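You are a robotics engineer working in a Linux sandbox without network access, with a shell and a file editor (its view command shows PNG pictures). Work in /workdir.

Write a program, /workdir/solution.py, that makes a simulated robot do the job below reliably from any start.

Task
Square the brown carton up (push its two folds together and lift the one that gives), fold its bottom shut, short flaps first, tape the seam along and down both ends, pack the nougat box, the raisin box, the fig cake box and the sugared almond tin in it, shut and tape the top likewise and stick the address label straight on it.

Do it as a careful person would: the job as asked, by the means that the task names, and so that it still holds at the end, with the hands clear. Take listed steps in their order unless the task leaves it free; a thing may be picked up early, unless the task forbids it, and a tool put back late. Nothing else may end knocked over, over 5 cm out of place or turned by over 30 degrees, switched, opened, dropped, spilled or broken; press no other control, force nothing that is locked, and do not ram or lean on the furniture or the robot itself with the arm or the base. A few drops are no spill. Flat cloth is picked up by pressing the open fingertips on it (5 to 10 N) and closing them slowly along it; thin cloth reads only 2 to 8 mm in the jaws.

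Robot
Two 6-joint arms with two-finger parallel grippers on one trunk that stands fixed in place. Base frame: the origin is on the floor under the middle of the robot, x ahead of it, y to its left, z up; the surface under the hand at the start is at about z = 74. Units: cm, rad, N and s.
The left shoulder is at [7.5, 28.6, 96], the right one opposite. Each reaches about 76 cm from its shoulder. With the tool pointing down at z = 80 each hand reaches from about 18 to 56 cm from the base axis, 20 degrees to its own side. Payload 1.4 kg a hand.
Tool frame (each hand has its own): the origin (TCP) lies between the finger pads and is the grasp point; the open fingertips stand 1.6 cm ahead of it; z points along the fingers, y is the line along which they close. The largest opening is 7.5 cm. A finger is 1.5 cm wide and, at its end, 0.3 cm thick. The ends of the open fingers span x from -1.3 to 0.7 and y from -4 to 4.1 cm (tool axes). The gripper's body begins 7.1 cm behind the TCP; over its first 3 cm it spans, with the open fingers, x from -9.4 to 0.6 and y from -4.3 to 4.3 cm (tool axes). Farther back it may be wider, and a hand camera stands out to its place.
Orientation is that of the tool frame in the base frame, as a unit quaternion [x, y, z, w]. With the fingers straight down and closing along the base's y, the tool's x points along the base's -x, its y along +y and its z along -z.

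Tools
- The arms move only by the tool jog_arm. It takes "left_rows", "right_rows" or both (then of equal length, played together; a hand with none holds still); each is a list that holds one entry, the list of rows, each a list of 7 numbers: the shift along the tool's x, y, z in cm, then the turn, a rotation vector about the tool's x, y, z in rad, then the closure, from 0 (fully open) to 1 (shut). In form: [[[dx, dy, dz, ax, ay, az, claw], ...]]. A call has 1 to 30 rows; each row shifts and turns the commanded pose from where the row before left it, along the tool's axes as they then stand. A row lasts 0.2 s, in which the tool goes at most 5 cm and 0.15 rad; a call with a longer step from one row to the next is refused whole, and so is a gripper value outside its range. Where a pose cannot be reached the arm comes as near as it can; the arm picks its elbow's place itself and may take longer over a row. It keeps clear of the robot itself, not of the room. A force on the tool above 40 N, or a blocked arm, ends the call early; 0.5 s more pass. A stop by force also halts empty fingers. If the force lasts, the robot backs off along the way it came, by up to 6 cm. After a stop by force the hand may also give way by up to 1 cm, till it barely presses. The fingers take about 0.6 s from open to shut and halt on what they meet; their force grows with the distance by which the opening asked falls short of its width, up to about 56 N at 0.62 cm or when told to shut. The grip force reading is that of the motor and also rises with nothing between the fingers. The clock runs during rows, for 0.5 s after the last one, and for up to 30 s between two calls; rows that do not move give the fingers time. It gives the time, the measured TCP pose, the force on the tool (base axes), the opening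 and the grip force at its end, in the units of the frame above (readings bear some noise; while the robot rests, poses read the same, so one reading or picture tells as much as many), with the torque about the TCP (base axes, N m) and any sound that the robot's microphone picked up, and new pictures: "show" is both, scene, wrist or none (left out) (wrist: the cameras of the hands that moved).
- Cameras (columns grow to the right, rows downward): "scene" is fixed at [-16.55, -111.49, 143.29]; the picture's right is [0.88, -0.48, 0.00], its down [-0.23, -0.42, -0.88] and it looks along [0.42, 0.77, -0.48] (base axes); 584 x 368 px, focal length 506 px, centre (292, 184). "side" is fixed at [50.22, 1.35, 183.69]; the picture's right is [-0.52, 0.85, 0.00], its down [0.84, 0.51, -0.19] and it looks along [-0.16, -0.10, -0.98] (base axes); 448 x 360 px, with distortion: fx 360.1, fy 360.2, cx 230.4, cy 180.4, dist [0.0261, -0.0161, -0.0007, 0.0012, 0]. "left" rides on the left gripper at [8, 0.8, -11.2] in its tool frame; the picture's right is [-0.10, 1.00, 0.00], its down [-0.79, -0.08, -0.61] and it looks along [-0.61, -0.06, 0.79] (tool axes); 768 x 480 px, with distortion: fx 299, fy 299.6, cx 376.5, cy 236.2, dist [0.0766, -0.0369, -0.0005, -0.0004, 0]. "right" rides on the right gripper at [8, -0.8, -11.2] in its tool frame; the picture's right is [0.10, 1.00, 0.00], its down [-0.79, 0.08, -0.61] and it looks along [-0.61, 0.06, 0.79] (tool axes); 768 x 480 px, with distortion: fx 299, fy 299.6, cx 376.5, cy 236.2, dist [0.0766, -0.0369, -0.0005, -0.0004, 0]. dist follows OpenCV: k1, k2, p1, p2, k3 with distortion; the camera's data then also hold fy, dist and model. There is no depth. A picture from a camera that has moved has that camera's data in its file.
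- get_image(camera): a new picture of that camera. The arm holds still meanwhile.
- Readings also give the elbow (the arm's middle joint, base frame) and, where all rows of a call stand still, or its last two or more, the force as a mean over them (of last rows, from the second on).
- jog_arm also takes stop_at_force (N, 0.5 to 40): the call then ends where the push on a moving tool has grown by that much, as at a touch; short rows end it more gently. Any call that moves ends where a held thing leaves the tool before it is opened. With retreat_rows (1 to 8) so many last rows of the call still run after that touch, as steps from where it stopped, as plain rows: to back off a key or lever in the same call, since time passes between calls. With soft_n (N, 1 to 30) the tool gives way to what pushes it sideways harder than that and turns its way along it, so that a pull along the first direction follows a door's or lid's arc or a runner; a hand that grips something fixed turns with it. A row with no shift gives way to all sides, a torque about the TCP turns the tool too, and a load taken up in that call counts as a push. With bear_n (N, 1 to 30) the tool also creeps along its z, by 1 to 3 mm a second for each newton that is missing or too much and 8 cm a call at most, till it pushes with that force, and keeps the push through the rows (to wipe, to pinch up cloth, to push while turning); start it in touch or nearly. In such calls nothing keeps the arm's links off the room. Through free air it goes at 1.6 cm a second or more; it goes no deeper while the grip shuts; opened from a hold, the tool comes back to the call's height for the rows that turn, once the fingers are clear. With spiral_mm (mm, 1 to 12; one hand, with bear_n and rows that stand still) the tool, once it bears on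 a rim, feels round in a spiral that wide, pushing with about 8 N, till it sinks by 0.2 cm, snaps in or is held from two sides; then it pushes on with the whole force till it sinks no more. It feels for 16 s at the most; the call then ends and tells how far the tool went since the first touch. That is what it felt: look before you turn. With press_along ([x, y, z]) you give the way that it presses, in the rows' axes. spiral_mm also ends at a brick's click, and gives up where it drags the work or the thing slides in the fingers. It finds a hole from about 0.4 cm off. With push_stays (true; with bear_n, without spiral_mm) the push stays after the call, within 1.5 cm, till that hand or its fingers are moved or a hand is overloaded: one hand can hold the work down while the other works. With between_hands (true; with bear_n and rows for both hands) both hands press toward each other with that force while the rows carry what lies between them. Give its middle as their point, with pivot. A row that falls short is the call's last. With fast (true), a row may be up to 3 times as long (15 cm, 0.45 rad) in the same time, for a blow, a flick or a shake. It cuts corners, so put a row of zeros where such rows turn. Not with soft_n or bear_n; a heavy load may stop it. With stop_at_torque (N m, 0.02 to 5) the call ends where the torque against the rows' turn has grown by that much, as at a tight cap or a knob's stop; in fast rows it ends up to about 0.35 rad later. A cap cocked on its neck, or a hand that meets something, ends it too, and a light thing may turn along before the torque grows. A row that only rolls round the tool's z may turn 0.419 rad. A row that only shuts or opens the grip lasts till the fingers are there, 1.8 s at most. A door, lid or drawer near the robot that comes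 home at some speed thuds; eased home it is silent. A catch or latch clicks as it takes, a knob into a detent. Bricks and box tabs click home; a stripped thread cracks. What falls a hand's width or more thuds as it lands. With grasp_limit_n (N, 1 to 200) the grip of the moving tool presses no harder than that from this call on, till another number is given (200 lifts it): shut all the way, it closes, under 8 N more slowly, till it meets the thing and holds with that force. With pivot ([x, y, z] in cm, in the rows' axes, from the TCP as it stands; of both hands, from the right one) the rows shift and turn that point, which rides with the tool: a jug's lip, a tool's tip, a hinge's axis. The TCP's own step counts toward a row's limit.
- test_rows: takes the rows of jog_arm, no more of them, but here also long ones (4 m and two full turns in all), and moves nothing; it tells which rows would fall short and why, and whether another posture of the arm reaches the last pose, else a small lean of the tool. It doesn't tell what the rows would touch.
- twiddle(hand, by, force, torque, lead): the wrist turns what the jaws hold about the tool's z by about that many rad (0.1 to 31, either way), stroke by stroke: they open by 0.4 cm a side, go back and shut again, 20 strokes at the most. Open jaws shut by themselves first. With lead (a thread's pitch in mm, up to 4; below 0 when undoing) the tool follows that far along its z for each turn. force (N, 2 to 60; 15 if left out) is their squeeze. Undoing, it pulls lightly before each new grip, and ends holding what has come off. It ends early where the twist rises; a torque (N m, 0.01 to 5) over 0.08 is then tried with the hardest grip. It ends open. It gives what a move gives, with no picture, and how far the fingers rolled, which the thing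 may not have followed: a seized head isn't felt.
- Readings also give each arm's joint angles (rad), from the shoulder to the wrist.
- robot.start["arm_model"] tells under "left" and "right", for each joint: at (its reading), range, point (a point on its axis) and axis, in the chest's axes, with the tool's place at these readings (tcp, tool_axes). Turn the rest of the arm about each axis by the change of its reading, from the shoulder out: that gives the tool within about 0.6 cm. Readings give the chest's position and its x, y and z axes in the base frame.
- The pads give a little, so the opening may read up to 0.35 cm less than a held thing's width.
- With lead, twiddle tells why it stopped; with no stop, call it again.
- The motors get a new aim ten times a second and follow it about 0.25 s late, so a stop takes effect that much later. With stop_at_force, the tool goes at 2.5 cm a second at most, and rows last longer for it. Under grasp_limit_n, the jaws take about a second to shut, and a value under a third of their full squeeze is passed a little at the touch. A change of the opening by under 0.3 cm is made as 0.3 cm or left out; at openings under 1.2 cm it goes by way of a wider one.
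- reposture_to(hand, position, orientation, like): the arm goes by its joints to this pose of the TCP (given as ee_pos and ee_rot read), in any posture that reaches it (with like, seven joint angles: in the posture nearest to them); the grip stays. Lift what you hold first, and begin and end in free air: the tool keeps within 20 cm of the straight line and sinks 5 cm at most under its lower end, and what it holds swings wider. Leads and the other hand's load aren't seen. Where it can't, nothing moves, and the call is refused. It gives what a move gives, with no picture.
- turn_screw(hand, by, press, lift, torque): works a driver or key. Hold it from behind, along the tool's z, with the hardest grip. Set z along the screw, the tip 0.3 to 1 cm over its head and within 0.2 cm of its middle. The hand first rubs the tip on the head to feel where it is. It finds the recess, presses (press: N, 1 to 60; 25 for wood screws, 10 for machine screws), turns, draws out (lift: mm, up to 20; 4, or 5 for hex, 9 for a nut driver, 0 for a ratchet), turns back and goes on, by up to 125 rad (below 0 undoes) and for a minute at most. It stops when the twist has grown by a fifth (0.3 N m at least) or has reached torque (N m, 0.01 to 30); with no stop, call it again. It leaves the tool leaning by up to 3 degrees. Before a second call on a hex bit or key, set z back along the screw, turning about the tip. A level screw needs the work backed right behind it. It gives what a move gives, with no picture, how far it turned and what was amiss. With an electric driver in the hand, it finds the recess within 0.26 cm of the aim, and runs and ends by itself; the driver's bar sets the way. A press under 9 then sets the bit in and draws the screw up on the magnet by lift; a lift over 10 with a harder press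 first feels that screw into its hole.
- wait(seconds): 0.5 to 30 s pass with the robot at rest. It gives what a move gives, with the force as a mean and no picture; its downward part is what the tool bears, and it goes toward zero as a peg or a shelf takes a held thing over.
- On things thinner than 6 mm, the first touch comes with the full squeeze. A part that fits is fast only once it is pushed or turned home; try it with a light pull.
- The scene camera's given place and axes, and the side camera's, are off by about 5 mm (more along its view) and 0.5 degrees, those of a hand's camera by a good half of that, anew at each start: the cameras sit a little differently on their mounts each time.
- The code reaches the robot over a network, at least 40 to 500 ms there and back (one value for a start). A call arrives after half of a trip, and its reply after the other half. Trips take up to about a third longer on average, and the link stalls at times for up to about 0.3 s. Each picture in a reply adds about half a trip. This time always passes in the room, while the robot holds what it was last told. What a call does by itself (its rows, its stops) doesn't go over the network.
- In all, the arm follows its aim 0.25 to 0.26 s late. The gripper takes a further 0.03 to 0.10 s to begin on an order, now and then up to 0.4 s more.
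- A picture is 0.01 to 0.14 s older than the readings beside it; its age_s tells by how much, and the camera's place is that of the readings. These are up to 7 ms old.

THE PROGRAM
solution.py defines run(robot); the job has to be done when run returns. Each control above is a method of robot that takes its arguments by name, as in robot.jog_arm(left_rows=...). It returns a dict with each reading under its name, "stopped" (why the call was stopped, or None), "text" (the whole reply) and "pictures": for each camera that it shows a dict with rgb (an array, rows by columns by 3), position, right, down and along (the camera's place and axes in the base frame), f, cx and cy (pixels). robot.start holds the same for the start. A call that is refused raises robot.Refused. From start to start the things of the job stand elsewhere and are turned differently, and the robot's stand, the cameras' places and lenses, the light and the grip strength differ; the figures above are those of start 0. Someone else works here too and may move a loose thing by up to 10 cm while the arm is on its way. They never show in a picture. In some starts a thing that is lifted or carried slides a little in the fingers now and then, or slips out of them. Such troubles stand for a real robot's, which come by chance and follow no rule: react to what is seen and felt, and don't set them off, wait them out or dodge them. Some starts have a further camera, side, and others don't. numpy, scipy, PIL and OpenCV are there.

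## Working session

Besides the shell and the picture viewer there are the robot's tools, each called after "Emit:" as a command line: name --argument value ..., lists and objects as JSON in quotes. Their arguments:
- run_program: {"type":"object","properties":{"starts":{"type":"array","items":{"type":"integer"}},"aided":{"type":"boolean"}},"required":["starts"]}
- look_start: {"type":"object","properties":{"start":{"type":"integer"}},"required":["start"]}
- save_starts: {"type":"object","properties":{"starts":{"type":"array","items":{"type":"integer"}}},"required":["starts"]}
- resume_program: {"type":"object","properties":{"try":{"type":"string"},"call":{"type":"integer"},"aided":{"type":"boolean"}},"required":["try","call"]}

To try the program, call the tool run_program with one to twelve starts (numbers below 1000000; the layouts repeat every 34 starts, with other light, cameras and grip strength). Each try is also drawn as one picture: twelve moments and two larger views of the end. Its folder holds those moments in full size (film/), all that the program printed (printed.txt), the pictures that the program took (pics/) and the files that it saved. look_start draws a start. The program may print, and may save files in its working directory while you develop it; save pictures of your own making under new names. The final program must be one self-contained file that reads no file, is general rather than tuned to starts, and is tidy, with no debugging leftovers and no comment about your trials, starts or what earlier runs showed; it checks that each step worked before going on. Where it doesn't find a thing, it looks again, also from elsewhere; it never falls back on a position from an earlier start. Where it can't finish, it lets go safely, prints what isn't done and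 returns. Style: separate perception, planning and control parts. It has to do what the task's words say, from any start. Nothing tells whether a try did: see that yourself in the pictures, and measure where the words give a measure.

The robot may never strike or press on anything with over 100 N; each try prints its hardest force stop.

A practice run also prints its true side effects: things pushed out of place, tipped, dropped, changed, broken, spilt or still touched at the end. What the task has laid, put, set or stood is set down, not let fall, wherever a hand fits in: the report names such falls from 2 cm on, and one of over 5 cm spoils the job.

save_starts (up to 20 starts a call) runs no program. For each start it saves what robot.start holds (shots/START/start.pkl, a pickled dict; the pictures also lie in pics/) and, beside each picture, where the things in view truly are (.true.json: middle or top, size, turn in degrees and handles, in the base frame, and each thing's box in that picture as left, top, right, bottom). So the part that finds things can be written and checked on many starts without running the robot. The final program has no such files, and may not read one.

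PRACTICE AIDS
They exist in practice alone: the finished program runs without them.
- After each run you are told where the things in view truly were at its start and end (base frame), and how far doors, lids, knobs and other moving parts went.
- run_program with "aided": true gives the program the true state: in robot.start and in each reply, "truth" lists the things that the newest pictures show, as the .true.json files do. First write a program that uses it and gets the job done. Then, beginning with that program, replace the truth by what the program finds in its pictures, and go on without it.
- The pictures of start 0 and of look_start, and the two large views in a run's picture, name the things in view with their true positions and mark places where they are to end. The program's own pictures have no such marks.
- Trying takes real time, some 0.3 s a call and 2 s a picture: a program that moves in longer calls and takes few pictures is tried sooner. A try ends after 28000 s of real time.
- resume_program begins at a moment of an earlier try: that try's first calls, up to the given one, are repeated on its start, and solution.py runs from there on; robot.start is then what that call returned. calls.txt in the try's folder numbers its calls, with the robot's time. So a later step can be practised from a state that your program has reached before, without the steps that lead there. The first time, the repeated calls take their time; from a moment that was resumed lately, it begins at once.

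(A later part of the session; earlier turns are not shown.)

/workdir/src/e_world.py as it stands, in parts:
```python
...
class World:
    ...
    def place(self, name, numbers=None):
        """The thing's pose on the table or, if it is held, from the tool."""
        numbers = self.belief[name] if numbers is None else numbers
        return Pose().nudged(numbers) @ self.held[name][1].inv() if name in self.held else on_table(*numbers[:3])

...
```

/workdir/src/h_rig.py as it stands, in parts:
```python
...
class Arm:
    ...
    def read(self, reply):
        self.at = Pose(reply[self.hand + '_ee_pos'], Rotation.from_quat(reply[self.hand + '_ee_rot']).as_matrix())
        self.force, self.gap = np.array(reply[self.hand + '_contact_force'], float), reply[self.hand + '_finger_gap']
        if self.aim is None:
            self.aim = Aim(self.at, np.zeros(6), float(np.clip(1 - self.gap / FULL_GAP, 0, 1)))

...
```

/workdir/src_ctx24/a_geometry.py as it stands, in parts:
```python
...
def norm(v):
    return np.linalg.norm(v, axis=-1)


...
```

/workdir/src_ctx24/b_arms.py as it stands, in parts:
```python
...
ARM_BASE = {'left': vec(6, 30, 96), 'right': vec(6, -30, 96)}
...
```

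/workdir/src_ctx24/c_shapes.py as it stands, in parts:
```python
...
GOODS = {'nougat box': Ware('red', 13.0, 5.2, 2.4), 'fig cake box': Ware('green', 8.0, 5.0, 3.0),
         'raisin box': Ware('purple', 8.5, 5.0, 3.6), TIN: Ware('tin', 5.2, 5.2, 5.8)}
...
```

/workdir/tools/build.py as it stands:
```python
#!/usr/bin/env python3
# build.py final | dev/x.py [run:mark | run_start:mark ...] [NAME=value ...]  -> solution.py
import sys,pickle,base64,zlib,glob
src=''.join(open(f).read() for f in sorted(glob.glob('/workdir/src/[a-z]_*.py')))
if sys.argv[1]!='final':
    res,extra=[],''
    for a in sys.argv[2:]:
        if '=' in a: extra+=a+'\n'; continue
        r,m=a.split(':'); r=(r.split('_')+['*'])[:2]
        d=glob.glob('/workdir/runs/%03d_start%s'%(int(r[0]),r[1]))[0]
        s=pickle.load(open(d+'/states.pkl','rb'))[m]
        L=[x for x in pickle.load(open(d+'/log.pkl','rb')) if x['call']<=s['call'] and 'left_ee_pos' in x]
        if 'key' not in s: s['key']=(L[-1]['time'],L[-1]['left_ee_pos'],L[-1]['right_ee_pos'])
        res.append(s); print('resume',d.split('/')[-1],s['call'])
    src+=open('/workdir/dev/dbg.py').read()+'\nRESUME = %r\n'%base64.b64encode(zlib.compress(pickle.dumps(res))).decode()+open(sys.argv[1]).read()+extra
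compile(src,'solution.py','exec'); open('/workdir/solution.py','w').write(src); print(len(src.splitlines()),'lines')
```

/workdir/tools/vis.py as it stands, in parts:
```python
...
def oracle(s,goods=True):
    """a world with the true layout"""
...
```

```bash
cd /workdir; cat > /tmp/p7.py <<'E'
exec(open('/workdir/tools/vis.py').read())
W=oracle(7); print({n:(W.place(n).p[:2].round(1).tolist(),round(W.place(n).yaw)) for n in W.shapes}); print(ARM_BASE)
for S in range(34):
    W=oracle(S); print(S,[round(norm((W.place(n).p-ARM_BASE['left'])[:2])) for n in GOODS],end='; ')
E
python3 /tmp/p7.py; cat src/k_job.py; grep -n "TROUBLE\|!!" runs/124_start211/trace.txt | cut -c1-200 | head
```

```text
{'table': ([34.4, 40.7], 0), 'gun': ([66.4, -46.4], 32), 'poster': ([83.4, -29.4], -2), 'carton': ([52.4, -26.4], -17), 'feeder': ([52.6, 4.8], -32), 'nougat box': ([52.7, 25.5], -70), 'fig cake box': ([39.9, 8.9], 104), 'raisin box': ([40.3, 20.7], -137), 'sugared almond tin': ([77.9, 5.6], -7)}
{'left': array([ 6., 30., 96.]), 'right': array([  6., -30.,  96.])}
0 [36, 32, 22, 46]; 1 [40, 34, 28, 37]; 2 [41, 47, 29, 45]; 3 [40, 29, 29, 54]; 4 [35, 36, 28, 47]; 5 [36, 31, 26, 39]; 6 [35, 36, 26, 51]; 7 [47, 40, 36, 76]; 8 [34, 29, 28, 44]; 9 [44, 39, 35, 45]; 10 [41, 35, 31, 58]; 11 [48, 44, 34, 67]; 12 [35, 41, 53, 62]; 13 [44, 36, 32, 57]; 14 [51, 47, 39, 59]; 15 [47, 38, 35, 47]; 16 [42, 42, 31, 67]; 17 [54, 47, 36, 46]; 18 [51, 48, 40, 66]; 19 [47, 41, 33, 53]; 20 [28, 28, 36, 46]; 21 [38, 29, 31, 63]; 22 [30, 33, 28, 57]; 23 [50, 42, 47, 57]; 24 [50, 47, 38, 56]; 25 [40, 36, 25, 46]; 26 [42, 29, 31, 36]; 27 [46, 51, 39, 64]; 28 [51, 51, 41, 53]; 29 [39, 49, 29, 55]; 30 [46, 47, 37, 55]; 31 [36, 35, 21, 48]; 32 [49, 41, 39, 52]; 33 [54, 37, 33, 41]; 

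# ======================================================================================================================
# The job
# ======================================================================================================================
class Job:
    def __init__(self, robot):
        self.world = World()
        self.rig = Rig(robot, self.world)
        self.eyes = Eyes(self.rig, self.world)
        self.erecting, self.closing, self.filling, self.taping, self.sticking = self.skills = [
            skill(self.rig, self.eyes) for skill in (Erecting, Closing, Filling, Taping, Sticking)]

    def prepare(self):
        self.eyes.survey()
        schedule = Schedule(self.world)
        for skill in self.skills:
            skill.schedule = schedule

    def steps(self):
        """What is to be done, in words and as calls."""
        erecting, closing, filling, taping, sticking = self.skills
        step = lambda words, action, *arguments: (words, partial(action.__self__.insist, action, *arguments))
        shutting = lambda end, hinge: [
            step(f'crease one short {end} flap', closing.crease, hinge, 2),
            step(f'crease the other short {end} flap', closing.crease, hinge, 0),
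            step(f'fold the short {end} flaps', closing.fold_shorts, hinge),
            step(f'bend one long {end} flap in', closing.tuck, hinge),
            step(f'bend the other long {end} flap in', closing.turn_and_bend, hinge),
            step(f'fold the long {end} flaps', closing.fold_longs, hinge),
            step(f'tape the {end}', taping.tape, hinge),
            step('put the tape gun back', taping.put_back, hinge)]
        return [('find the things', self.prepare), ('clear the work area', filling.clear),
                step('square the carton up', erecting.square), step('stand it bottom up', erecting.upend),
                *shutting('bottom', BOTTOM_UP),
                step('lay it on its end', erecting.topple), step('stand it top up', erecting.right),
                *(step(f'pack the {name}', filling.pack, name) for name in Packing.SLOTS),
                *shutting('top', TOP_UP),
                step('take the label', sticking.peel), ('stick the label on', sticking.stick),
                step('clear the hands', sticking.withdraw)]

    def let_go(self):
        """Sets down what the hands carry, and takes them out of the way."""
        self.taping.back_off()
        actions = [partial(self.filling.park, name) if name in GOODS else self.taping.put_back for name in self.world.held]
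        for action in actions + [partial(self.eyes.rest, hand) for hand in HANDS]:
            with contextlib.suppress(Trouble):
                action()


def run(robot):
    job = Job(robot)
    steps = job.steps()
    for done, (_, action) in enumerate(steps):
        try:
            action()
        except Trouble as trouble:
            job.let_go()
            print(f'Stopped: {trouble}. Not done: ' + '; '.join(words for words, _ in steps[done:-1]) + '.')
            return
    print('Done.')
21:#134 !! stopped in row 10 (left hand): the arm was blocked (hand on something outside); the commanded pose is now the raise_wall:2380 square:2336 insist:2215
22:#134 TROUBLE stopped in row 10 (left hand): the arm was blocked (hand on something outside); the commanded pose is now the measured one raise_wall:2380 square:2336 insist:2215 
110:#677 TROUBLE the left hand cannot reach its place approach:2272 take:2574 take_goods:2612 
113:#683 TROUBLE the left hand cannot reach its place approach:2272 take:2574 take_goods:2612 
116:#689 TROUBLE the left hand cannot reach its place approach:2272 take:2574 take_goods:2612 
119:#695 TROUBLE the left hand cannot reach its place approach:2272 take:2574 take_goods:2612 
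122:#701 TROUBLE the left hand cannot reach its place approach:2272 take:2574 take_goods:2612 
125:#707 TROUBLE the left hand cannot reach its place approach:2272 take:2574 take_goods:2612 
```

```bash
cd /workdir; python3 tools/build.py dev/x_job.py STOP=None PATIENCE=30; rm -rf src_ctx26; cp -r src src_ctx26; python3 -c "import ast;ast.parse(open('solution.py').read())"; wc -l solution.py
```

```text
3117 lines
3117 solution.py
```

Emit:
run_program --starts '[212,213,214,215,216,217,218,219,220,221,222,223]'

```text
start 212: the program ran to its end; ended at 1353 s after 914 calls; force stops 0; side effects: none; picture: runs/125_start212/film.png
truly, at the start (base frame, cm): brown carton middle [44.7, -4.5, 74.2], turned -90.0 degrees; nougat box middle [39.6, 37.1, 75.2], turned -98.0 degrees; brown carton inside top [40.5, -4.5, 81.8], turned -90.0 degrees; raisin box middle [32.9, 23.4, 75.8], turned 22.0 degrees; fig cake box middle [29.1, 12.1, 75.5], turned 95.0 degrees; sugared almond tin middle [50.3, 34.2, 76.9], turned -42.0 degrees; address label middle [55.2, 23.0, 81.5], turned -90.0 degrees; brown carton left bottom flap middle [36.5, -1.0, 74.8], turned to 0.0 degrees (shut 90.0, open 0.0); brown carton front bottom flap middle [36.1, -4.5, 74.2], turned to 0.0 degrees (shut 90.0, open 0.0); brown carton back bottom flap middle [36.1, -19.5, 75.1], turned to 0.0 degrees (shut 90.0, open 0.0); brown carton left wall middle [44.7, -1.0, 74.8], turned to 2.0 degrees (shut 90.0, open 0.0); brown carton back wall middle [44.7, -19.5, 75.1], turned to 178.0 degrees (shut 90.0, open 0.0); label feeder middle [57.8, 23.0, 77.7], turned -90.0 degrees; brown carton left top flap middle [52.9, -1.0, 74.8], turned to 0.0 degrees (shut 90.0, open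 0.0); brown carton front top flap middle [53.3, -4.5, 74.2], turned to 0.0 degrees (shut 90.0, open 0.0); brown carton back top flap middle [53.3, -19.5, 75.1], turned to 0.0 degrees (shut 90.0, open 0.0)
truly, at the end (base frame, cm): brown carton middle [57.2, -4.6, 79.0], turned -3.0 degrees; address label middle [56.9, -8.9, 84.0], turned -94.0 degrees; red tape gun middle [46.5, -43.7, 76.9], turned 10.0 degrees; brown carton left top flap middle [49.5, -11.9, 83.4], turned to 89.9 degrees (shut 90.0, open 0.0); brown carton left wall middle [45.7, -11.7, 79.0], turned to 89.8 degrees (shut 90.0, open 0.0); label feeder middle [57.8, 23.0, 77.7], turned -90.0 degrees; brown carton back top flap middle [56.7, -16.1, 83.8], turned to 90.2 degrees (shut 90.0, open 0.0); brown carton back wall middle [56.5, -19.9, 79.0], turned to 90.2 degrees (shut 90.0, open 0.0)
truly, parts that move: brown carton left bottom flap turns from 90 (shut) to 0 (open) degrees: 0 at the start, 0 to 132.6 on the way, 89.7 at the end; brown carton front bottom flap turns from 90 (shut) to 0 (open) degrees: 0 at the start, -6.3 to 90.3 on the way, 90 at the end; brown carton back bottom flap turns from 90 (shut) to 0 (open) degrees: 0 at the start, -3.6 to 90.3 on the way, 90 at the end; brown carton left wall turns from 90 (shut) to 0 (open) degrees: 2 at the start, 2 to 135 on the way, 89.8 at the end; brown carton back wall turns from 90 (shut) to 0 (open) degrees: 178 at the start, 45 to 178 on the way, 90.2 at the end; brown carton left top flap turns from 90 (shut) to 0 (open) degrees: 0 at the start, -0.7 to 108.1 on the way, 89.9 at the end; brown carton front top flap turns from 90 (shut) to 0 (open) degrees: 0 at the start, -14.3 to 90.3 on the way, 90.2 at the end; brown carton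 back top flap turns from 90 (shut) to 0 (open) degrees: 0 at the start, -8.7 to 90.3 on the way, 90.2 at the end
Done.

start 213: the program ran to its end; ended at 1438 s after 966 calls; force stops 0; side effects: none; picture: runs/125_start213/film.png
truly, at the start (base frame, cm): brown carton middle [52.6, -12.6, 74.2], turned -75.0 degrees; nougat box middle [50.1, 32.0, 75.2], turned -60.0 degrees; brown carton inside top [48.5, -13.7, 81.8], turned -75.0 degrees; raisin box middle [38.7, 18.8, 75.8], turned -66.0 degrees; fig cake box middle [36.9, 7.0, 75.5], turned -87.0 degrees; sugared almond tin middle [45.4, 7.3, 76.9], turned 66.0 degrees; address label middle [65.7, 18.3, 81.5], turned -85.0 degrees; brown carton left bottom flap middle [43.7, -11.3, 74.8], turned to 0.0 degrees (shut 90.0, open 0.0); brown carton front bottom flap middle [44.2, -14.8, 74.2], turned to 0.0 degrees (shut 90.0, open 0.0); brown carton left wall middle [51.7, -9.2, 74.8], turned to 2.0 degrees (shut 90.0, open 0.0); brown carton back bottom flap middle [48.1, -29.3, 75.1], turned to 0.0 degrees (shut 90.0, open 0.0); brown carton right bottom flap middle [49.4, -32.6, 74.4], turned to -0.0 degrees (shut 90.0, open 0.0); brown carton back wall middle [56.5, -27.1, 75.1], turned to 178.0 degrees (shut 90.0, open 0.0); brown carton left top flap middle [59.6, -7.0, 74.8], turned to 0.0 degrees (shut 90.0, open 0.0); brown carton front top flap middle [60.9, -10.3, 74.2], turned to 0.0 degrees (shut 90.0, open 0.0); brown carton right wall middle [57.4, -30.5, 74.4], turned to 2.0 degrees (shut 90.0, open 0.0)
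truly, at the end (base frame, cm): brown carton middle [55.4, -4.5, 79.0], turned -2.0 degrees; address label middle [55.5, -9.1, 84.0], turned -93.0 degrees; brown carton left top flap middle [47.8, -11.9, 83.4], turned to 89.8 degrees (shut 90.0, open 0.0); brown carton left wall middle [44.0, -11.8, 79.0], turned to 89.7 degrees (shut 90.0, open 0.0); brown carton back top flap middle [55.1, -16.1, 83.8], turned to 90.1 degrees (shut 90.0, open 0.0); brown carton back wall middle [55.0, -19.9, 79.0], turned to 90.3 degrees (shut 90.0, open 0.0); red tape gun middle [57.4, -50.8, 76.9], turned 15.0 degrees; brown carton front top flap middle [55.3, -8.3, 83.8], turned to 90.0 degrees (shut 90.0, open 0.0)
truly, parts that move: brown carton left bottom flap turns from 90 (shut) to 0 (open) degrees: 0 at the start, -0.3 to 133.4 on the way, 89.7 at the end; brown carton front bottom flap turns from 90 (shut) to 0 (open) degrees: 0 at the start, -5.3 to 90.3 on the way, 90 at the end; brown carton left wall turns from 90 (shut) to 0 (open) degrees: 2 at the start, 2 to 135 on the way, 89.7 at the end; brown carton back bottom flap turns from 90 (shut) to 0 (open) degrees: 0 at the start, -1.4 to 90.3 on the way, 90 at the end; brown carton right bottom flap turns from 90 (shut) to 0 (open) degrees: -0 at the start, -1.9 to 121.3 on the way, 89.7 at the end; brown carton back wall turns from 90 (shut) to 0 (open) degrees: 178 at the start, 45 to 178 on the way, 90.3 at the end; brown carton left top flap turns from 90 (shut) to 0 (open) degrees: 0 at the start, -1.2 to 111.5 on the way, 89.8 at the end; brown carton front top flap turns from 90 (shut) to 0 (open) degrees: 0 at the start, -8.9 to 90.1 on the way, 90 at the end
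Done.

start 214: the program ran to its end; ended at 1455 s after 953 calls; force stops 0; side effects: none; picture: runs/125_start214/film.png
truly, at the start (base frame, cm): brown carton middle [43.1, -8.8, 74.2], turned -76.0 degrees; nougat box middle [40.8, 8.6, 75.2], turned 6.0 degrees; brown carton inside top [39.0, -9.8, 81.8], turned -76.0 degrees; raisin box middle [34.8, 18.1, 75.8], turned -40.0 degrees; fig cake box middle [41.2, 27.9, 75.5], turned -176.0 degrees; sugared almond tin middle [56.3, 1.0, 76.9], turned -67.0 degrees; address label middle [53.8, 12.7, 81.5], turned -84.0 degrees; brown carton front bottom flap middle [34.7, -10.8, 74.2], turned to 0.0 degrees (shut 90.0, open 0.0); brown carton left bottom flap middle [34.2, -7.3, 74.8], turned to 0.0 degrees (shut 90.0, open 0.0); brown carton back bottom flap middle [38.2, -25.4, 75.1], turned to 0.0 degrees (shut 90.0, open 0.0); brown carton left wall middle [42.2, -5.4, 74.8], turned to 2.0 degrees (shut 90.0, open 0.0); brown carton right bottom flap middle [39.4, -28.7, 74.4], turned to -0.0 degrees (shut 90.0, open 0.0); brown carton back wall middle [46.6, -23.3, 75.1], turned to 178.0 degrees (shut 90.0, open 0.0); brown carton right wall middle [47.4, -26.8, 74.4], turned to 2.0 degrees (shut 90.0, open 0.0); brown carton left top flap middle [50.3, -3.4, 74.8], turned to 0.0 degrees (shut 90.0, open 0.0); brown carton front top flap middle [51.5, -6.7, 74.2], turned to 0.0 degrees (shut 90.0, open 0.0)
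truly, at the end (base frame, cm): brown carton middle [53.8, -13.8, 79.0], turned -6.0 degrees; address label middle [53.3, -18.1, 84.0], turned -96.0 degrees; brown carton left top flap middle [45.7, -20.6, 83.4], turned to 89.7 degrees (shut 90.0, open 0.0); brown carton left wall middle [41.9, -20.2, 79.0], turned to 89.8 degrees (shut 90.0, open 0.0); brown carton back top flap middle [52.6, -25.3, 83.8], turned to 90.0 degrees (shut 90.0, open 0.0); brown carton back wall middle [52.1, -29.1, 79.0], turned to 90.2 degrees (shut 90.0, open 0.0); red tape gun middle [46.6, -56.0, 76.9], turned -2.0 degrees; brown carton front top flap middle [53.4, -17.6, 83.8], turned to 89.9 degrees (shut 90.0, open 0.0); brown carton back bottom flap middle [52.6, -25.3, 74.2], turned to 90.0 degrees (shut 90.0, open 0.0); label feeder middle [56.4, 12.9, 77.7], turned -84.0 degrees
truly, parts that move: brown carton front bottom flap turns from 90 (shut) to 0 (open) degrees: 0 at the start, -5 to 90.3 on the way, 90 at the end; brown carton left bottom flap turns from 90 (shut) to 0 (open) degrees: 0 at the start, 0 to 137.9 on the way, 89.7 at the end; brown carton back bottom flap turns from 90 (shut) to 0 (open) degrees: 0 at the start, -1.1 to 90.3 on the way, 90 at the end; brown carton left wall turns from 90 (shut) to 0 (open) degrees: 2 at the start, 2 to 135 on the way, 89.8 at the end; brown carton right bottom flap turns from 90 (shut) to 0 (open) degrees: -0 at the start, -0.6 to 121.4 on the way, 89.7 at the end; brown carton back wall turns from 90 (shut) to 0 (open) degrees: 178 at the start, 45 to 178 on the way, 90.2 at the end; brown carton right wall turns from 90 (shut) to 0 (open) degrees: 2 at the start, 2 to 92.2 on the way, 89.8 at the end; brown carton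 left top flap turns from 90 (shut) to 0 (open) degrees: 0 at the start, -0.9 to 110.9 on the way, 89.7 at the end
#558 TROUBLE the raisin box has been moved approach:2308 take:2605 take_goods:2643 
Done.

start 215: the program ran to its end; ended at 1549 s after 981 calls; force stops 0; side effects: none; picture: runs/125_start215/film.png
truly, at the start (base frame, cm): brown carton middle [45.2, -8.3, 74.2], turned -85.0 degrees; nougat box middle [53.8, 30.6, 75.2], turned 119.0 degrees; brown carton inside top [41.0, -8.7, 81.8], turned -85.0 degrees; raisin box middle [40.3, 26.6, 75.8], turned -96.0 degrees; fig cake box middle [45.6, 11.7, 75.5], turned -75.0 degrees; sugared almond tin middle [73.0, 27.4, 76.9], turned 70.0 degrees; address label middle [57.6, 12.5, 81.5], turned -95.0 degrees; brown carton front bottom flap middle [36.6, -9.1, 74.2], turned to 0.0 degrees (shut 90.0, open 0.0); brown carton left bottom flap middle [36.7, -5.6, 74.8], turned to 0.0 degrees (shut 90.0, open 0.0); brown carton back bottom flap middle [37.9, -24.0, 75.1], turned to 0.0 degrees (shut 90.0, open 0.0); brown carton left wall middle [44.9, -4.8, 74.8], turned to 2.0 degrees (shut 90.0, open 0.0); brown carton right bottom flap middle [38.6, -27.5, 74.4], turned to -0.0 degrees (shut 90.0, open 0.0); brown carton back wall middle [46.5, -23.3, 75.1], turned to 178.0 degrees (shut 90.0, open 0.0); brown carton right wall middle [46.8, -26.8, 74.4], turned to 2.0 degrees (shut 90.0, open 0.0); brown carton left top flap middle [53.1, -4.1, 74.8], turned to 0.0 degrees (shut 90.0, open 0.0); brown carton front top flap middle [53.8, -7.6, 74.2], turned to 0.0 degrees (shut 90.0, open 0.0)
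truly, at the end (base frame, cm): brown carton middle [56.0, -6.9, 79.0], turned -4.0 degrees; address label middle [55.5, -11.4, 84.0], turned -94.0 degrees; brown carton left top flap middle [48.1, -14.1, 83.4], turned to 89.7 degrees (shut 90.0, open 0.0); brown carton left wall middle [44.3, -13.8, 79.0], turned to 89.9 degrees (shut 90.0, open 0.0); brown carton back top flap middle [55.2, -18.5, 83.8], turned to 90.0 degrees (shut 90.0, open 0.0); brown carton back wall middle [54.9, -22.3, 79.0], turned to 90.1 degrees (shut 90.0, open 0.0); red tape gun middle [55.5, -47.6, 76.9], turned 4.0 degrees; brown carton front top flap middle [55.7, -10.8, 83.8], turned to 90.0 degrees (shut 90.0, open 0.0)
truly, parts that move: brown carton front bottom flap turns from 90 (shut) to 0 (open) degrees: 0 at the start, -5.9 to 90.3 on the way, 90 at the end; brown carton left bottom flap turns from 90 (shut) to 0 (open) degrees: 0 at the start, -0.2 to 135.9 on the way, 89.7 at the end; brown carton back bottom flap turns from 90 (shut) to 0 (open) degrees: 0 at the start, -9.8 to 90.3 on the way, 90 at the end; brown carton left wall turns from 90 (shut) to 0 (open) degrees: 2 at the start, 2 to 135 on the way, 89.9 at the end; brown carton right bottom flap turns from 90 (shut) to 0 (open) degrees: -0 at the start, -0.5 to 117.7 on the way, 89.7 at the end; brown carton back wall turns from 90 (shut) to 0 (open) degrees: 178 at the start, 45 to 178 on the way, 90.1 at the end; brown carton right wall turns from 90 (shut) to 0 (open) degrees: 2 at the start, 2 to 92.2 on the way, 89.9 at the end; brown carton left top flap turns from 90 (shut) to 0 (open) degrees: 0 at the start, -1 to 104.7 on the way, 89.7 at the end
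Done.

start 216: the program ran to its end; ended at 1727 s after 1013 calls; force stops 0; side effects: none; picture: runs/125_start216/film.png
truly, at the start (base frame, cm): brown carton middle [42.2, -16.8, 74.2], turned -57.0 degrees; nougat box middle [40.7, 22.8, 75.2], turned 109.0 degrees; brown carton inside top [38.6, -19.1, 81.8], turned -57.0 degrees; raisin box middle [51.9, 3.7, 75.8], turned 71.0 degrees; fig cake box middle [39.5, 6.7, 75.5], turned 132.0 degrees; sugared almond tin middle [61.9, 3.7, 76.9], turned 132.0 degrees; address label middle [54.0, 19.5, 81.5], turned -103.0 degrees; brown carton left bottom flap middle [33.3, -18.3, 74.8], turned to 0.0 degrees (shut 90.0, open 0.0); brown carton front bottom flap middle [34.9, -21.5, 74.2], turned to 0.0 degrees (shut 90.0, open 0.0); brown carton left wall middle [40.3, -13.9, 74.8], turned to 2.0 degrees (shut 90.0, open 0.0); brown carton left top flap middle [47.2, -9.4, 74.8], turned to 0.0 degrees (shut 90.0, open 0.0); brown carton front top flap middle [49.4, -12.1, 74.2], turned to 0.0 degrees (shut 90.0, open 0.0); brown carton back bottom flap middle [43.0, -34.1, 75.1], turned to 0.0 degrees (shut 90.0, open 0.0); brown carton back wall middle [50.3, -29.4, 75.1], turned to 178.0 degrees (shut 90.0, open 0.0); brown carton right bottom flap middle [45.2, -36.8, 74.4], turned to -0.0 degrees (shut 90.0, open 0.0); brown carton right wall middle [52.2, -32.4, 74.4], turned to 2.0 degrees (shut 90.0, open 0.0)
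truly, at the end (base frame, cm): brown carton middle [55.8, -3.8, 79.0], turned 0.0 degrees; address label middle [55.6, -8.4, 84.0], turned -91.0 degrees; brown carton left top flap middle [48.4, -11.4, 83.4], turned to 89.8 degrees (shut 90.0, open 0.0); brown carton left wall middle [44.6, -11.5, 79.0], turned to 89.6 degrees (shut 90.0, open 0.0); label feeder middle [56.6, 18.9, 77.7], turned -103.0 degrees; brown carton back top flap middle [55.8, -15.3, 83.8], turned to 90.1 degrees (shut 90.0, open 0.0); brown carton back wall middle [55.8, -19.2, 79.0], turned to 90.4 degrees (shut 90.0, open 0.0)
truly, parts that move: brown carton left bottom flap turns from 90 (shut) to 0 (open) degrees: 0 at the start, -0.3 to 136.9 on the way, 89.7 at the end; brown carton front bottom flap turns from 90 (shut) to 0 (open) degrees: 0 at the start, -5.2 to 90.3 on the way, 90 at the end; brown carton left wall turns from 90 (shut) to 0 (open) degrees: 2 at the start, 2 to 91.4 on the way, 89.6 at the end; brown carton left top flap turns from 90 (shut) to 0 (open) degrees: 0 at the start, -1.5 to 109.7 on the way, 89.8 at the end; brown carton front top flap turns from 90 (shut) to 0 (open) degrees: 0 at the start, -9.2 to 90.1 on the way, 90 at the end; brown carton back bottom flap turns from 90 (shut) to 0 (open) degrees: 0 at the start, -3.9 to 90.3 on the way, 90 at the end; brown carton back wall turns from 90 (shut) to 0 (open) degrees: 178 at the start, 45 to 178 on the way, 90.4 at the end; brown carton right bottom flap turns from 90 (shut) to 0 (open) degrees: -0 at the start, -1.4 to 121.9 on the way, 89.7 at the end
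#26 TROUBLE the fig cake box has been moved approach:2308 take:2605 take_goods:2643 
Done.

start 217: the program ran to its end; ended at 1833 s after 1061 calls; force stops 0; side effects: none; picture: runs/125_start217/film.png
truly, at the start (base frame, cm): brown carton middle [43.7, -14.0, 74.2], turned -9.0 degrees; nougat box middle [48.0, 15.3, 75.2], turned -96.0 degrees; brown carton inside top [43.0, -18.2, 81.8], turned -9.0 degrees; raisin box middle [38.1, 30.1, 75.8], turned -29.0 degrees; fig cake box middle [37.8, 12.7, 75.5], turned 10.0 degrees; sugared almond tin middle [55.1, 0.6, 76.9], turned -107.0 degrees; address label middle [57.8, 19.2, 81.5], turned -74.0 degrees; brown carton left bottom flap middle [38.9, -21.6, 74.8], turned to 0.0 degrees (shut 90.0, open 0.0); brown carton left wall middle [40.2, -13.5, 74.8], turned to 2.0 degrees (shut 90.0, open 0.0); brown carton front bottom flap middle [42.3, -22.6, 74.2], turned to 0.0 degrees (shut 90.0, open 0.0); brown carton left top flap middle [41.5, -5.3, 74.8], turned to 0.0 degrees (shut 90.0, open 0.0); brown carton front top flap middle [45.1, -5.5, 74.2], turned to 0.0 degrees (shut 90.0, open 0.0); brown carton back bottom flap middle [57.1, -24.9, 75.1], turned to 0.0 degrees (shut 90.0, open 0.0); brown carton back wall middle [58.5, -16.4, 75.1], turned to 178.0 degrees (shut 90.0, open 0.0); brown carton back top flap middle [59.9, -7.9, 75.1], turned to 0.0 degrees (shut 90.0, open 0.0); brown carton right bottom flap middle [60.7, -25.1, 74.4], turned to -0.0 degrees (shut 90.0, open 0.0)
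truly, at the end (base frame, cm): brown carton middle [56.2, -4.2, 79.0], turned -3.0 degrees; address label middle [55.9, -8.7, 84.0], turned -94.0 degrees; brown carton left top flap middle [48.5, -11.4, 83.4], turned to 89.8 degrees (shut 90.0, open 0.0); brown carton left wall middle [44.7, -11.3, 79.0], turned to 89.5 degrees (shut 90.0, open 0.0); brown carton back top flap middle [55.8, -15.7, 83.8], turned to 90.1 degrees (shut 90.0, open 0.0); brown carton back wall middle [55.6, -19.5, 79.0], turned to 90.5 degrees (shut 90.0, open 0.0); label feeder middle [60.3, 19.9, 77.7], turned -74.0 degrees; red tape gun middle [59.3, -49.5, 76.9], turned 12.0 degrees
truly, parts that move: brown carton left bottom flap turns from 90 (shut) to 0 (open) degrees: 0 at the start, -0.7 to 138.8 on the way, 89.7 at the end; brown carton left wall turns from 90 (shut) to 0 (open) degrees: 2 at the start, 2 to 135 on the way, 89.5 at the end; brown carton front bottom flap turns from 90 (shut) to 0 (open) degrees: 0 at the start, -5.3 to 90.3 on the way, 90 at the end; brown carton left top flap turns from 90 (shut) to 0 (open) degrees: 0 at the start, -1.1 to 110.2 on the way, 89.8 at the end; brown carton front top flap turns from 90 (shut) to 0 (open) degrees: 0 at the start, -13 to 90.1 on the way, 90.1 at the end; brown carton back bottom flap turns from 90 (shut) to 0 (open) degrees: 0 at the start, -4.1 to 90.3 on the way, 90 at the end; brown carton back wall turns from 90 (shut) to 0 (open) degrees: 178 at the start, 45 to 178 on the way, 90.5 at the end; brown carton back top flap turns from 90 (shut) to 0 (open) degrees: 0 at the start, -9.1 to 90.3 on the way, 90.1 at the end
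#613 TROUBLE the fingers do not get down beside the raisin box take:2608 take_goods:2643 pack:2690 
#631 TROUBLE the fingers do not get down beside the raisin box take:2608 take_goods:2643 pack:2690 
#697 TROUBLE the sugared almond tin has been moved approach:2308 take:2605 take_goods:2643 
Done.

start 218: the program ran to its end; ended at 1800 s after 1104 calls; force stops 0; side effects: none; picture: runs/125_start218/film.png
truly, at the start (base frame, cm): brown carton middle [54.7, -19.5, 74.2], turned -90.0 degrees; nougat box middle [53.2, 11.5, 75.2], turned -88.0 degrees; brown carton inside top [50.5, -19.5, 81.8], turned -90.0 degrees; raisin box middle [44.0, 20.5, 75.8], turned -137.0 degrees; fig cake box middle [45.9, 4.4, 75.5], turned 82.0 degrees; sugared almond tin middle [56.6, -0.8, 76.9], turned -113.0 degrees; address label middle [65.2, 8.0, 81.5], turned -90.0 degrees; brown carton left bottom flap middle [46.5, -16.0, 74.8], turned to 0.0 degrees (shut 90.0, open 0.0); brown carton front bottom flap middle [46.1, -19.5, 74.2], turned to 0.0 degrees (shut 90.0, open 0.0); brown carton back bottom flap middle [46.1, -34.5, 75.1], turned to 0.0 degrees (shut 90.0, open 0.0); brown carton left wall middle [54.7, -16.0, 74.8], turned to 2.0 degrees (shut 90.0, open 0.0); brown carton right bottom flap middle [46.4, -38.0, 74.4], turned to -0.0 degrees (shut 90.0, open 0.0); brown carton back wall middle [54.7, -34.5, 75.1], turned to 178.0 degrees (shut 90.0, open 0.0); brown carton right wall middle [54.7, -38.0, 74.4], turned to 2.0 degrees (shut 90.0, open 0.0); brown carton left top flap middle [62.9, -16.0, 74.8], turned to 0.0 degrees (shut 90.0, open 0.0); brown carton front top flap middle [63.3, -19.5, 74.2], turned to 0.0 degrees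 (shut 90.0, open 0.0)
truly, at the end (base frame, cm): brown carton middle [56.0, -2.5, 79.0], turned -2.0 degrees; address label middle [55.8, -7.1, 84.0], turned -94.0 degrees; brown carton left top flap middle [48.4, -10.0, 83.4], turned to 89.7 degrees (shut 90.0, open 0.0); brown carton left wall middle [44.6, -9.9, 79.0], turned to 89.9 degrees (shut 90.0, open 0.0); brown carton back top flap middle [55.7, -14.1, 83.8], turned to 90.1 degrees (shut 90.0, open 0.0); brown carton back wall middle [55.6, -17.9, 79.0], turned to 90.1 degrees (shut 90.0, open 0.0)
truly, parts that move: brown carton left bottom flap turns from 90 (shut) to 0 (open) degrees: 0 at the start, -0.1 to 135.5 on the way, 89.7 at the end; brown carton front bottom flap turns from 90 (shut) to 0 (open) degrees: 0 at the start, -5.3 to 90.3 on the way, 90 at the end; brown carton back bottom flap turns from 90 (shut) to 0 (open) degrees: 0 at the start, -1.9 to 90.3 on the way, 90 at the end; brown carton left wall turns from 90 (shut) to 0 (open) degrees: 2 at the start, 2 to 135 on the way, 89.9 at the end; brown carton right bottom flap turns from 90 (shut) to 0 (open) degrees: -0 at the start, -1.6 to 119 on the way, 89.7 at the end; brown carton back wall turns from 90 (shut) to 0 (open) degrees: 178 at the start, 45 to 178 on the way, 90.1 at the end; brown carton right wall turns from 90 (shut) to 0 (open) degrees: 2 at the start, 2 to 91.4 on the way, 89.9 at the end; brown carton left top flap turns from 90 (shut) to 0 (open) degrees: 0 at the start, -1.4 to 106.2 on the way, 89.7 at the end
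#554 TROUBLE the left hand cannot reach its place approach:2303 take:2605 take_goods:2643 
#560 TROUBLE the left hand cannot reach its place approach:2303 take:2605 take_goods:2643 
#586 TROUBLE the left hand cannot reach its place approach:2303 take:2605 take_goods:2643 
#630 !! stopped in row 6 (left hand): the held thing left the tool; the commanded pose is now the measured one take:2614 take_goods:2643 pack:2690
#630 TROUBLE stopped in row 6 (left hand): the held thing left the tool; the commanded pose is now the measured one take:2614 take_goods:2643 pack:2690 
Done.

start 219: the program ran to its end; ended at 1778 s after 1087 calls; force stops 0; side effects: none; picture: runs/125_start219/film.png
truly, at the start (base frame, cm): brown carton middle [49.3, -23.3, 74.2], turned -63.0 degrees; nougat box middle [50.5, 16.5, 75.2], turned -77.0 degrees; brown carton inside top [45.5, -25.2, 81.8], turned -63.0 degrees; raisin box middle [40.9, 28.1, 75.8], turned -98.0 degrees; fig cake box middle [38.1, 9.9, 75.5], turned 3.0 degrees; sugared almond tin middle [41.2, -1.8, 76.9], turned -87.0 degrees; address label middle [61.1, 9.2, 81.5], turned -106.0 degrees; brown carton left bottom flap middle [40.4, -23.8, 74.8], turned to 0.0 degrees (shut 90.0, open 0.0); brown carton front bottom flap middle [41.6, -27.1, 74.2], turned to 0.0 degrees (shut 90.0, open 0.0); brown carton left wall middle [47.7, -20.1, 74.8], turned to 2.0 degrees (shut 90.0, open 0.0); label feeder middle [63.6, 8.5, 77.7], turned -106.0 degrees; brown carton left top flap middle [55.1, -16.4, 74.8], turned to 0.0 degrees (shut 90.0, open 0.0); brown carton front top flap middle [57.0, -19.4, 74.2], turned to 0.0 degrees (shut 90.0, open 0.0); brown carton back bottom flap middle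 [48.3, -40.5, 75.1], turned to 0.0 degrees (shut 90.0, open 0.0); brown carton back wall middle [56.0, -36.7, 75.1], turned to 178.0 degrees (shut 90.0, open 0.0); brown carton right bottom flap middle [50.2, -43.5, 74.4], turned to -0.0 degrees (shut 90.0, open 0.0)
truly, at the end (base frame, cm): brown carton middle [55.7, -7.0, 79.0], turned -4.0 degrees; address label middle [55.1, -11.6, 84.0], turned -95.0 degrees; brown carton left top flap middle [47.8, -14.1, 83.4], turned to 89.7 degrees (shut 90.0, open 0.0); brown carton left wall middle [44.0, -13.9, 79.0], turned to 89.9 degrees (shut 90.0, open 0.0); brown carton back top flap middle [54.9, -18.5, 83.8], turned to 89.9 degrees (shut 90.0, open 0.0); brown carton back wall middle [54.6, -22.3, 79.0], turned to 90.1 degrees (shut 90.0, open 0.0); red tape gun middle [53.7, -56.5, 76.9], turned 14.0 degrees; brown carton front top flap middle [55.5, -10.8, 83.8], turned to 89.8 degrees (shut 90.0, open 0.0)
truly, parts that move: brown carton left bottom flap turns from 90 (shut) to 0 (open) degrees: 0 at the start, -0.2 to 128.2 on the way, 89.7 at the end; brown carton front bottom flap turns from 90 (shut) to 0 (open) degrees: 0 at the start, -5 to 90.3 on the way, 90 at the end; brown carton left wall turns from 90 (shut) to 0 (open) degrees: 2 at the start, 2 to 92.4 on the way, 89.9 at the end; brown carton left top flap turns from 90 (shut) to 0 (open) degrees: 0 at the start, -0.7 to 111.4 on the way, 89.7 at the end; brown carton front top flap turns from 90 (shut) to 0 (open) degrees: 0 at the start, -10.5 to 89.9 on the way, 89.8 at the end; brown carton back bottom flap turns from 90 (shut) to 0 (open) degrees: 0 at the start, -0.7 to 90.3 on the way, 90 at the end; brown carton back wall turns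 from 90 (shut) to 0 (open) degrees: 178 at the start, 45 to 178 on the way, 90.1 at the end; brown carton right bottom flap turns from 90 (shut) to 0 (open) degrees: -0 at the start, -1 to 122 on the way, 89.7 at the end
#48 TROUBLE the sugared almond tin has been moved approach:2308 take:2605 take_goods:2643 
#160 TROUBLE the flat carton has not opened raise_wall:2408 square:2367 insist:2246 
#239 TROUBLE the flat carton has not opened raise_wall:2408 square:2367 insist:2246 
Done.

start 220: the program ran to its end; ended at 1630 s after 1078 calls; force stops 0; side effects: none; picture: runs/125_start220/film.png
truly, at the start (base frame, cm): brown carton middle [40.9, -21.9, 74.2], turned -77.0 degrees; nougat box middle [40.3, 6.1, 75.2], turned -90.0 degrees; brown carton inside top [36.8, -22.9, 81.8], turned -77.0 degrees; raisin box middle [28.9, 9.1, 75.8], turned -167.0 degrees; fig cake box middle [27.2, -6.8, 75.5], turned -79.0 degrees; sugared almond tin middle [57.0, -13.4, 76.9], turned -147.0 degrees; address label middle [55.4, 2.7, 81.5], turned -74.0 degrees; brown carton left bottom flap middle [32.1, -20.4, 74.8], turned to 0.0 degrees (shut 90.0, open 0.0); brown carton front bottom flap middle [32.5, -23.9, 74.2], turned to 0.0 degrees (shut 90.0, open 0.0); brown carton left wall middle [40.1, -18.5, 74.8], turned to 2.0 degrees (shut 90.0, open 0.0); brown carton back bottom flap middle [35.9, -38.5, 75.1], turned to 0.0 degrees (shut 90.0, open 0.0); brown carton back wall middle [44.3, -36.5, 75.1], turned to 178.0 degrees (shut 90.0, open 0.0); brown carton right bottom flap middle [37.1, -41.8, 74.4], turned to -0.0 degrees (shut 90.0, open 0.0); brown carton left top flap middle [48.1, -16.6, 74.8], turned to 0.0 degrees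 (shut 90.0, open 0.0); brown carton front top flap middle [49.3, -20.0, 74.2], turned to 0.0 degrees (shut 90.0, open 0.0); brown carton right wall middle [45.1, -40.0, 74.4], turned to 2.0 degrees (shut 90.0, open 0.0)
truly, at the end (base frame, cm): brown carton middle [53.1, -4.7, 79.0], turned -1.0 degrees; address label middle [52.8, -9.2, 84.0], turned -91.0 degrees; brown carton left top flap middle [45.7, -12.2, 83.4], turned to 89.9 degrees (shut 90.0, open 0.0); brown carton left wall middle [41.8, -12.2, 79.0], turned to 89.6 degrees (shut 90.0, open 0.0); brown carton back top flap middle [53.0, -16.2, 83.8], turned to 90.2 degrees (shut 90.0, open 0.0); brown carton back wall middle [52.9, -20.1, 79.0], turned to 90.4 degrees (shut 90.0, open 0.0); red tape gun middle [44.0, -62.0, 76.9], turned 4.0 degrees; brown carton front top flap middle [53.0, -8.5, 83.8], turned to 90.2 degrees (shut 90.0, open 0.0)
truly, parts that move: brown carton left bottom flap turns from 90 (shut) to 0 (open) degrees: 0 at the start, -1 to 133.6 on the way, 89.7 at the end; brown carton front bottom flap turns from 90 (shut) to 0 (open) degrees: 0 at the start, -5.8 to 90.3 on the way, 90 at the end; brown carton left wall turns from 90 (shut) to 0 (open) degrees: 2 at the start, 2 to 90.9 on the way, 89.6 at the end; brown carton back bottom flap turns from 90 (shut) to 0 (open) degrees: 0 at the start, -1.2 to 90.3 on the way, 90 at the end; brown carton back wall turns from 90 (shut) to 0 (open) degrees: 178 at the start, 45 to 178 on the way, 90.4 at the end; brown carton right bottom flap turns from 90 (shut) to 0 (open) degrees: -0 at the start, -1.4 to 121.4 on the way, 89.7 at the end; brown carton left top flap turns from 90 (shut) to 0 (open) degrees: 0 at the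 start, -1.6 to 108.1 on the way, 89.9 at the end; brown carton front top flap turns from 90 (shut) to 0 (open) degrees: 0 at the start, -9.5 to 90.3 on the way, 90.2 at the end
#809 TROUBLE the carton does not follow the hand carry:2542 take_long:2526 turn_and_bend:2587 
#886 TROUBLE the carton has left its place fold_longs:2596 insist:2246 run:3110 
Done.

start 221: the program ran to its end; ended at 1585 s after 1012 calls; force stops 0; side effects: none; picture: runs/125_start221/film.png
truly, at the start (base frame, cm): brown carton middle [51.0, -21.1, 74.2], turned -90.0 degrees; nougat box middle [51.6, 1.0, 75.2], turned -116.0 degrees; brown carton inside top [46.8, -21.1, 81.8], turned -90.0 degrees; raisin box middle [39.7, 16.2, 75.8], turned -127.0 degrees; fig cake box middle [40.7, -1.2, 75.5], turned -72.0 degrees; sugared almond tin middle [49.4, 14.7, 76.9], turned 12.0 degrees; address label middle [62.8, 12.3, 81.5], turned -96.0 degrees; brown carton front bottom flap middle [42.4, -21.1, 74.2], turned to 0.0 degrees (shut 90.0, open 0.0); brown carton left bottom flap middle [42.8, -17.6, 74.8], turned to 0.0 degrees (shut 90.0, open 0.0); brown carton back bottom flap middle [42.3, -36.1, 75.1], turned to 0.0 degrees (shut 90.0, open 0.0); brown carton left wall middle [51.0, -17.6, 74.8], turned to 2.0 degrees (shut 90.0, open 0.0); brown carton right bottom flap middle [42.7, -39.6, 74.4], turned to -0.0 degrees (shut 90.0, open 0.0); brown carton back wall middle [51.0, -36.1, 75.1], turned to 178.0 degrees (shut 90.0, open 0.0); brown carton right wall middle [50.9, -39.7, 74.4], turned to 2.0 degrees (shut 90.0, open 0.0); brown carton left top flap middle [59.2, -17.7, 74.8], turned to 0.0 degrees (shut 90.0, open 0.0); brown carton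 front top flap middle [59.6, -21.2, 74.2], turned to 0.0 degrees (shut 90.0, open 0.0)
truly, at the end (base frame, cm): brown carton middle [54.9, -4.7, 79.0], turned -3.0 degrees; address label middle [54.8, -9.0, 84.0], turned -94.0 degrees; brown carton left top flap middle [47.2, -12.0, 83.4], turned to 89.8 degrees (shut 90.0, open 0.0); brown carton left wall middle [43.4, -11.8, 79.0], turned to 89.8 degrees (shut 90.0, open 0.0); brown carton back top flap middle [54.3, -16.2, 83.8], turned to 90.1 degrees (shut 90.0, open 0.0); brown carton back wall middle [54.1, -20.0, 79.0], turned to 90.2 degrees (shut 90.0, open 0.0); red tape gun middle [54.2, -59.3, 76.9], turned 3.0 degrees
truly, parts that move: brown carton front bottom flap turns from 90 (shut) to 0 (open) degrees: 0 at the start, -5.2 to 90.3 on the way, 90 at the end; brown carton left bottom flap turns from 90 (shut) to 0 (open) degrees: 0 at the start, 0 to 134.2 on the way, 89.7 at the end; brown carton back bottom flap turns from 90 (shut) to 0 (open) degrees: 0 at the start, -7.6 to 90.3 on the way, 90 at the end; brown carton left wall turns from 90 (shut) to 0 (open) degrees: 2 at the start, 2 to 135 on the way, 89.8 at the end; brown carton right bottom flap turns from 90 (shut) to 0 (open) degrees: -0 at the start, -0.6 to 114.2 on the way, 89.7 at the end; brown carton back wall turns from 90 (shut) to 0 (open) degrees: 178 at the start, 45 to 178 on the way, 90.2 at the end; brown carton right wall turns from 90 (shut) to 0 (open) degrees: 2 at the start, 2 to 91.2 on the way, 89.8 at the end; brown carton left top flap turns from 90 (shut) to 0 (open) degrees: 0 at the start, -1.2 to 110.8 on the way, 89.8 at the end
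#76 !! stopped in row 5 (left hand): the held thing left the tool; the commanded pose is now the measured one set_down:2631 park:2669 insist:2246
#76 TROUBLE stopped in row 5 (left hand): the held thing left the tool; the commanded pose is now the measured one set_down:2631 park:2669 insist:2246 
#80 !! left row 1 (row 1: joint 4 at its end (1 is at the shoulder); short by 1.2 cm and 0.087 rad) seek:2198 insist:2251 clear:2676
#80 TROUBLE a hand fell short of its goal seek:2198 insist:2251 clear:2676 
#628 !! stopped in row 8 (left hand): the held thing left the tool; the commanded pose is now the measured one approach:2303 pack:2694 insist:2246
#628 TROUBLE stopped in row 8 (left hand): the held thing left the tool; the commanded pose is now the measured one approach:2303 pack:2694 insist:2246 
#632 !! left row 1 (row 1: joint 4 at its end (1 is at the shoulder); short by 2.1 cm and 0.07 rad) seek:2198 insist:2251 run:3110
#632 TROUBLE a hand fell short of its goal seek:2198 insist:2251 run:3110 
Done.

start 222: the program ran to its end; ended at 1385 s after 821 calls; force stops 0; side effects: pc carton front top is still touched; pc carton back top is still touched; pc carton right top is still touched; picture: runs/125_start222/film.png
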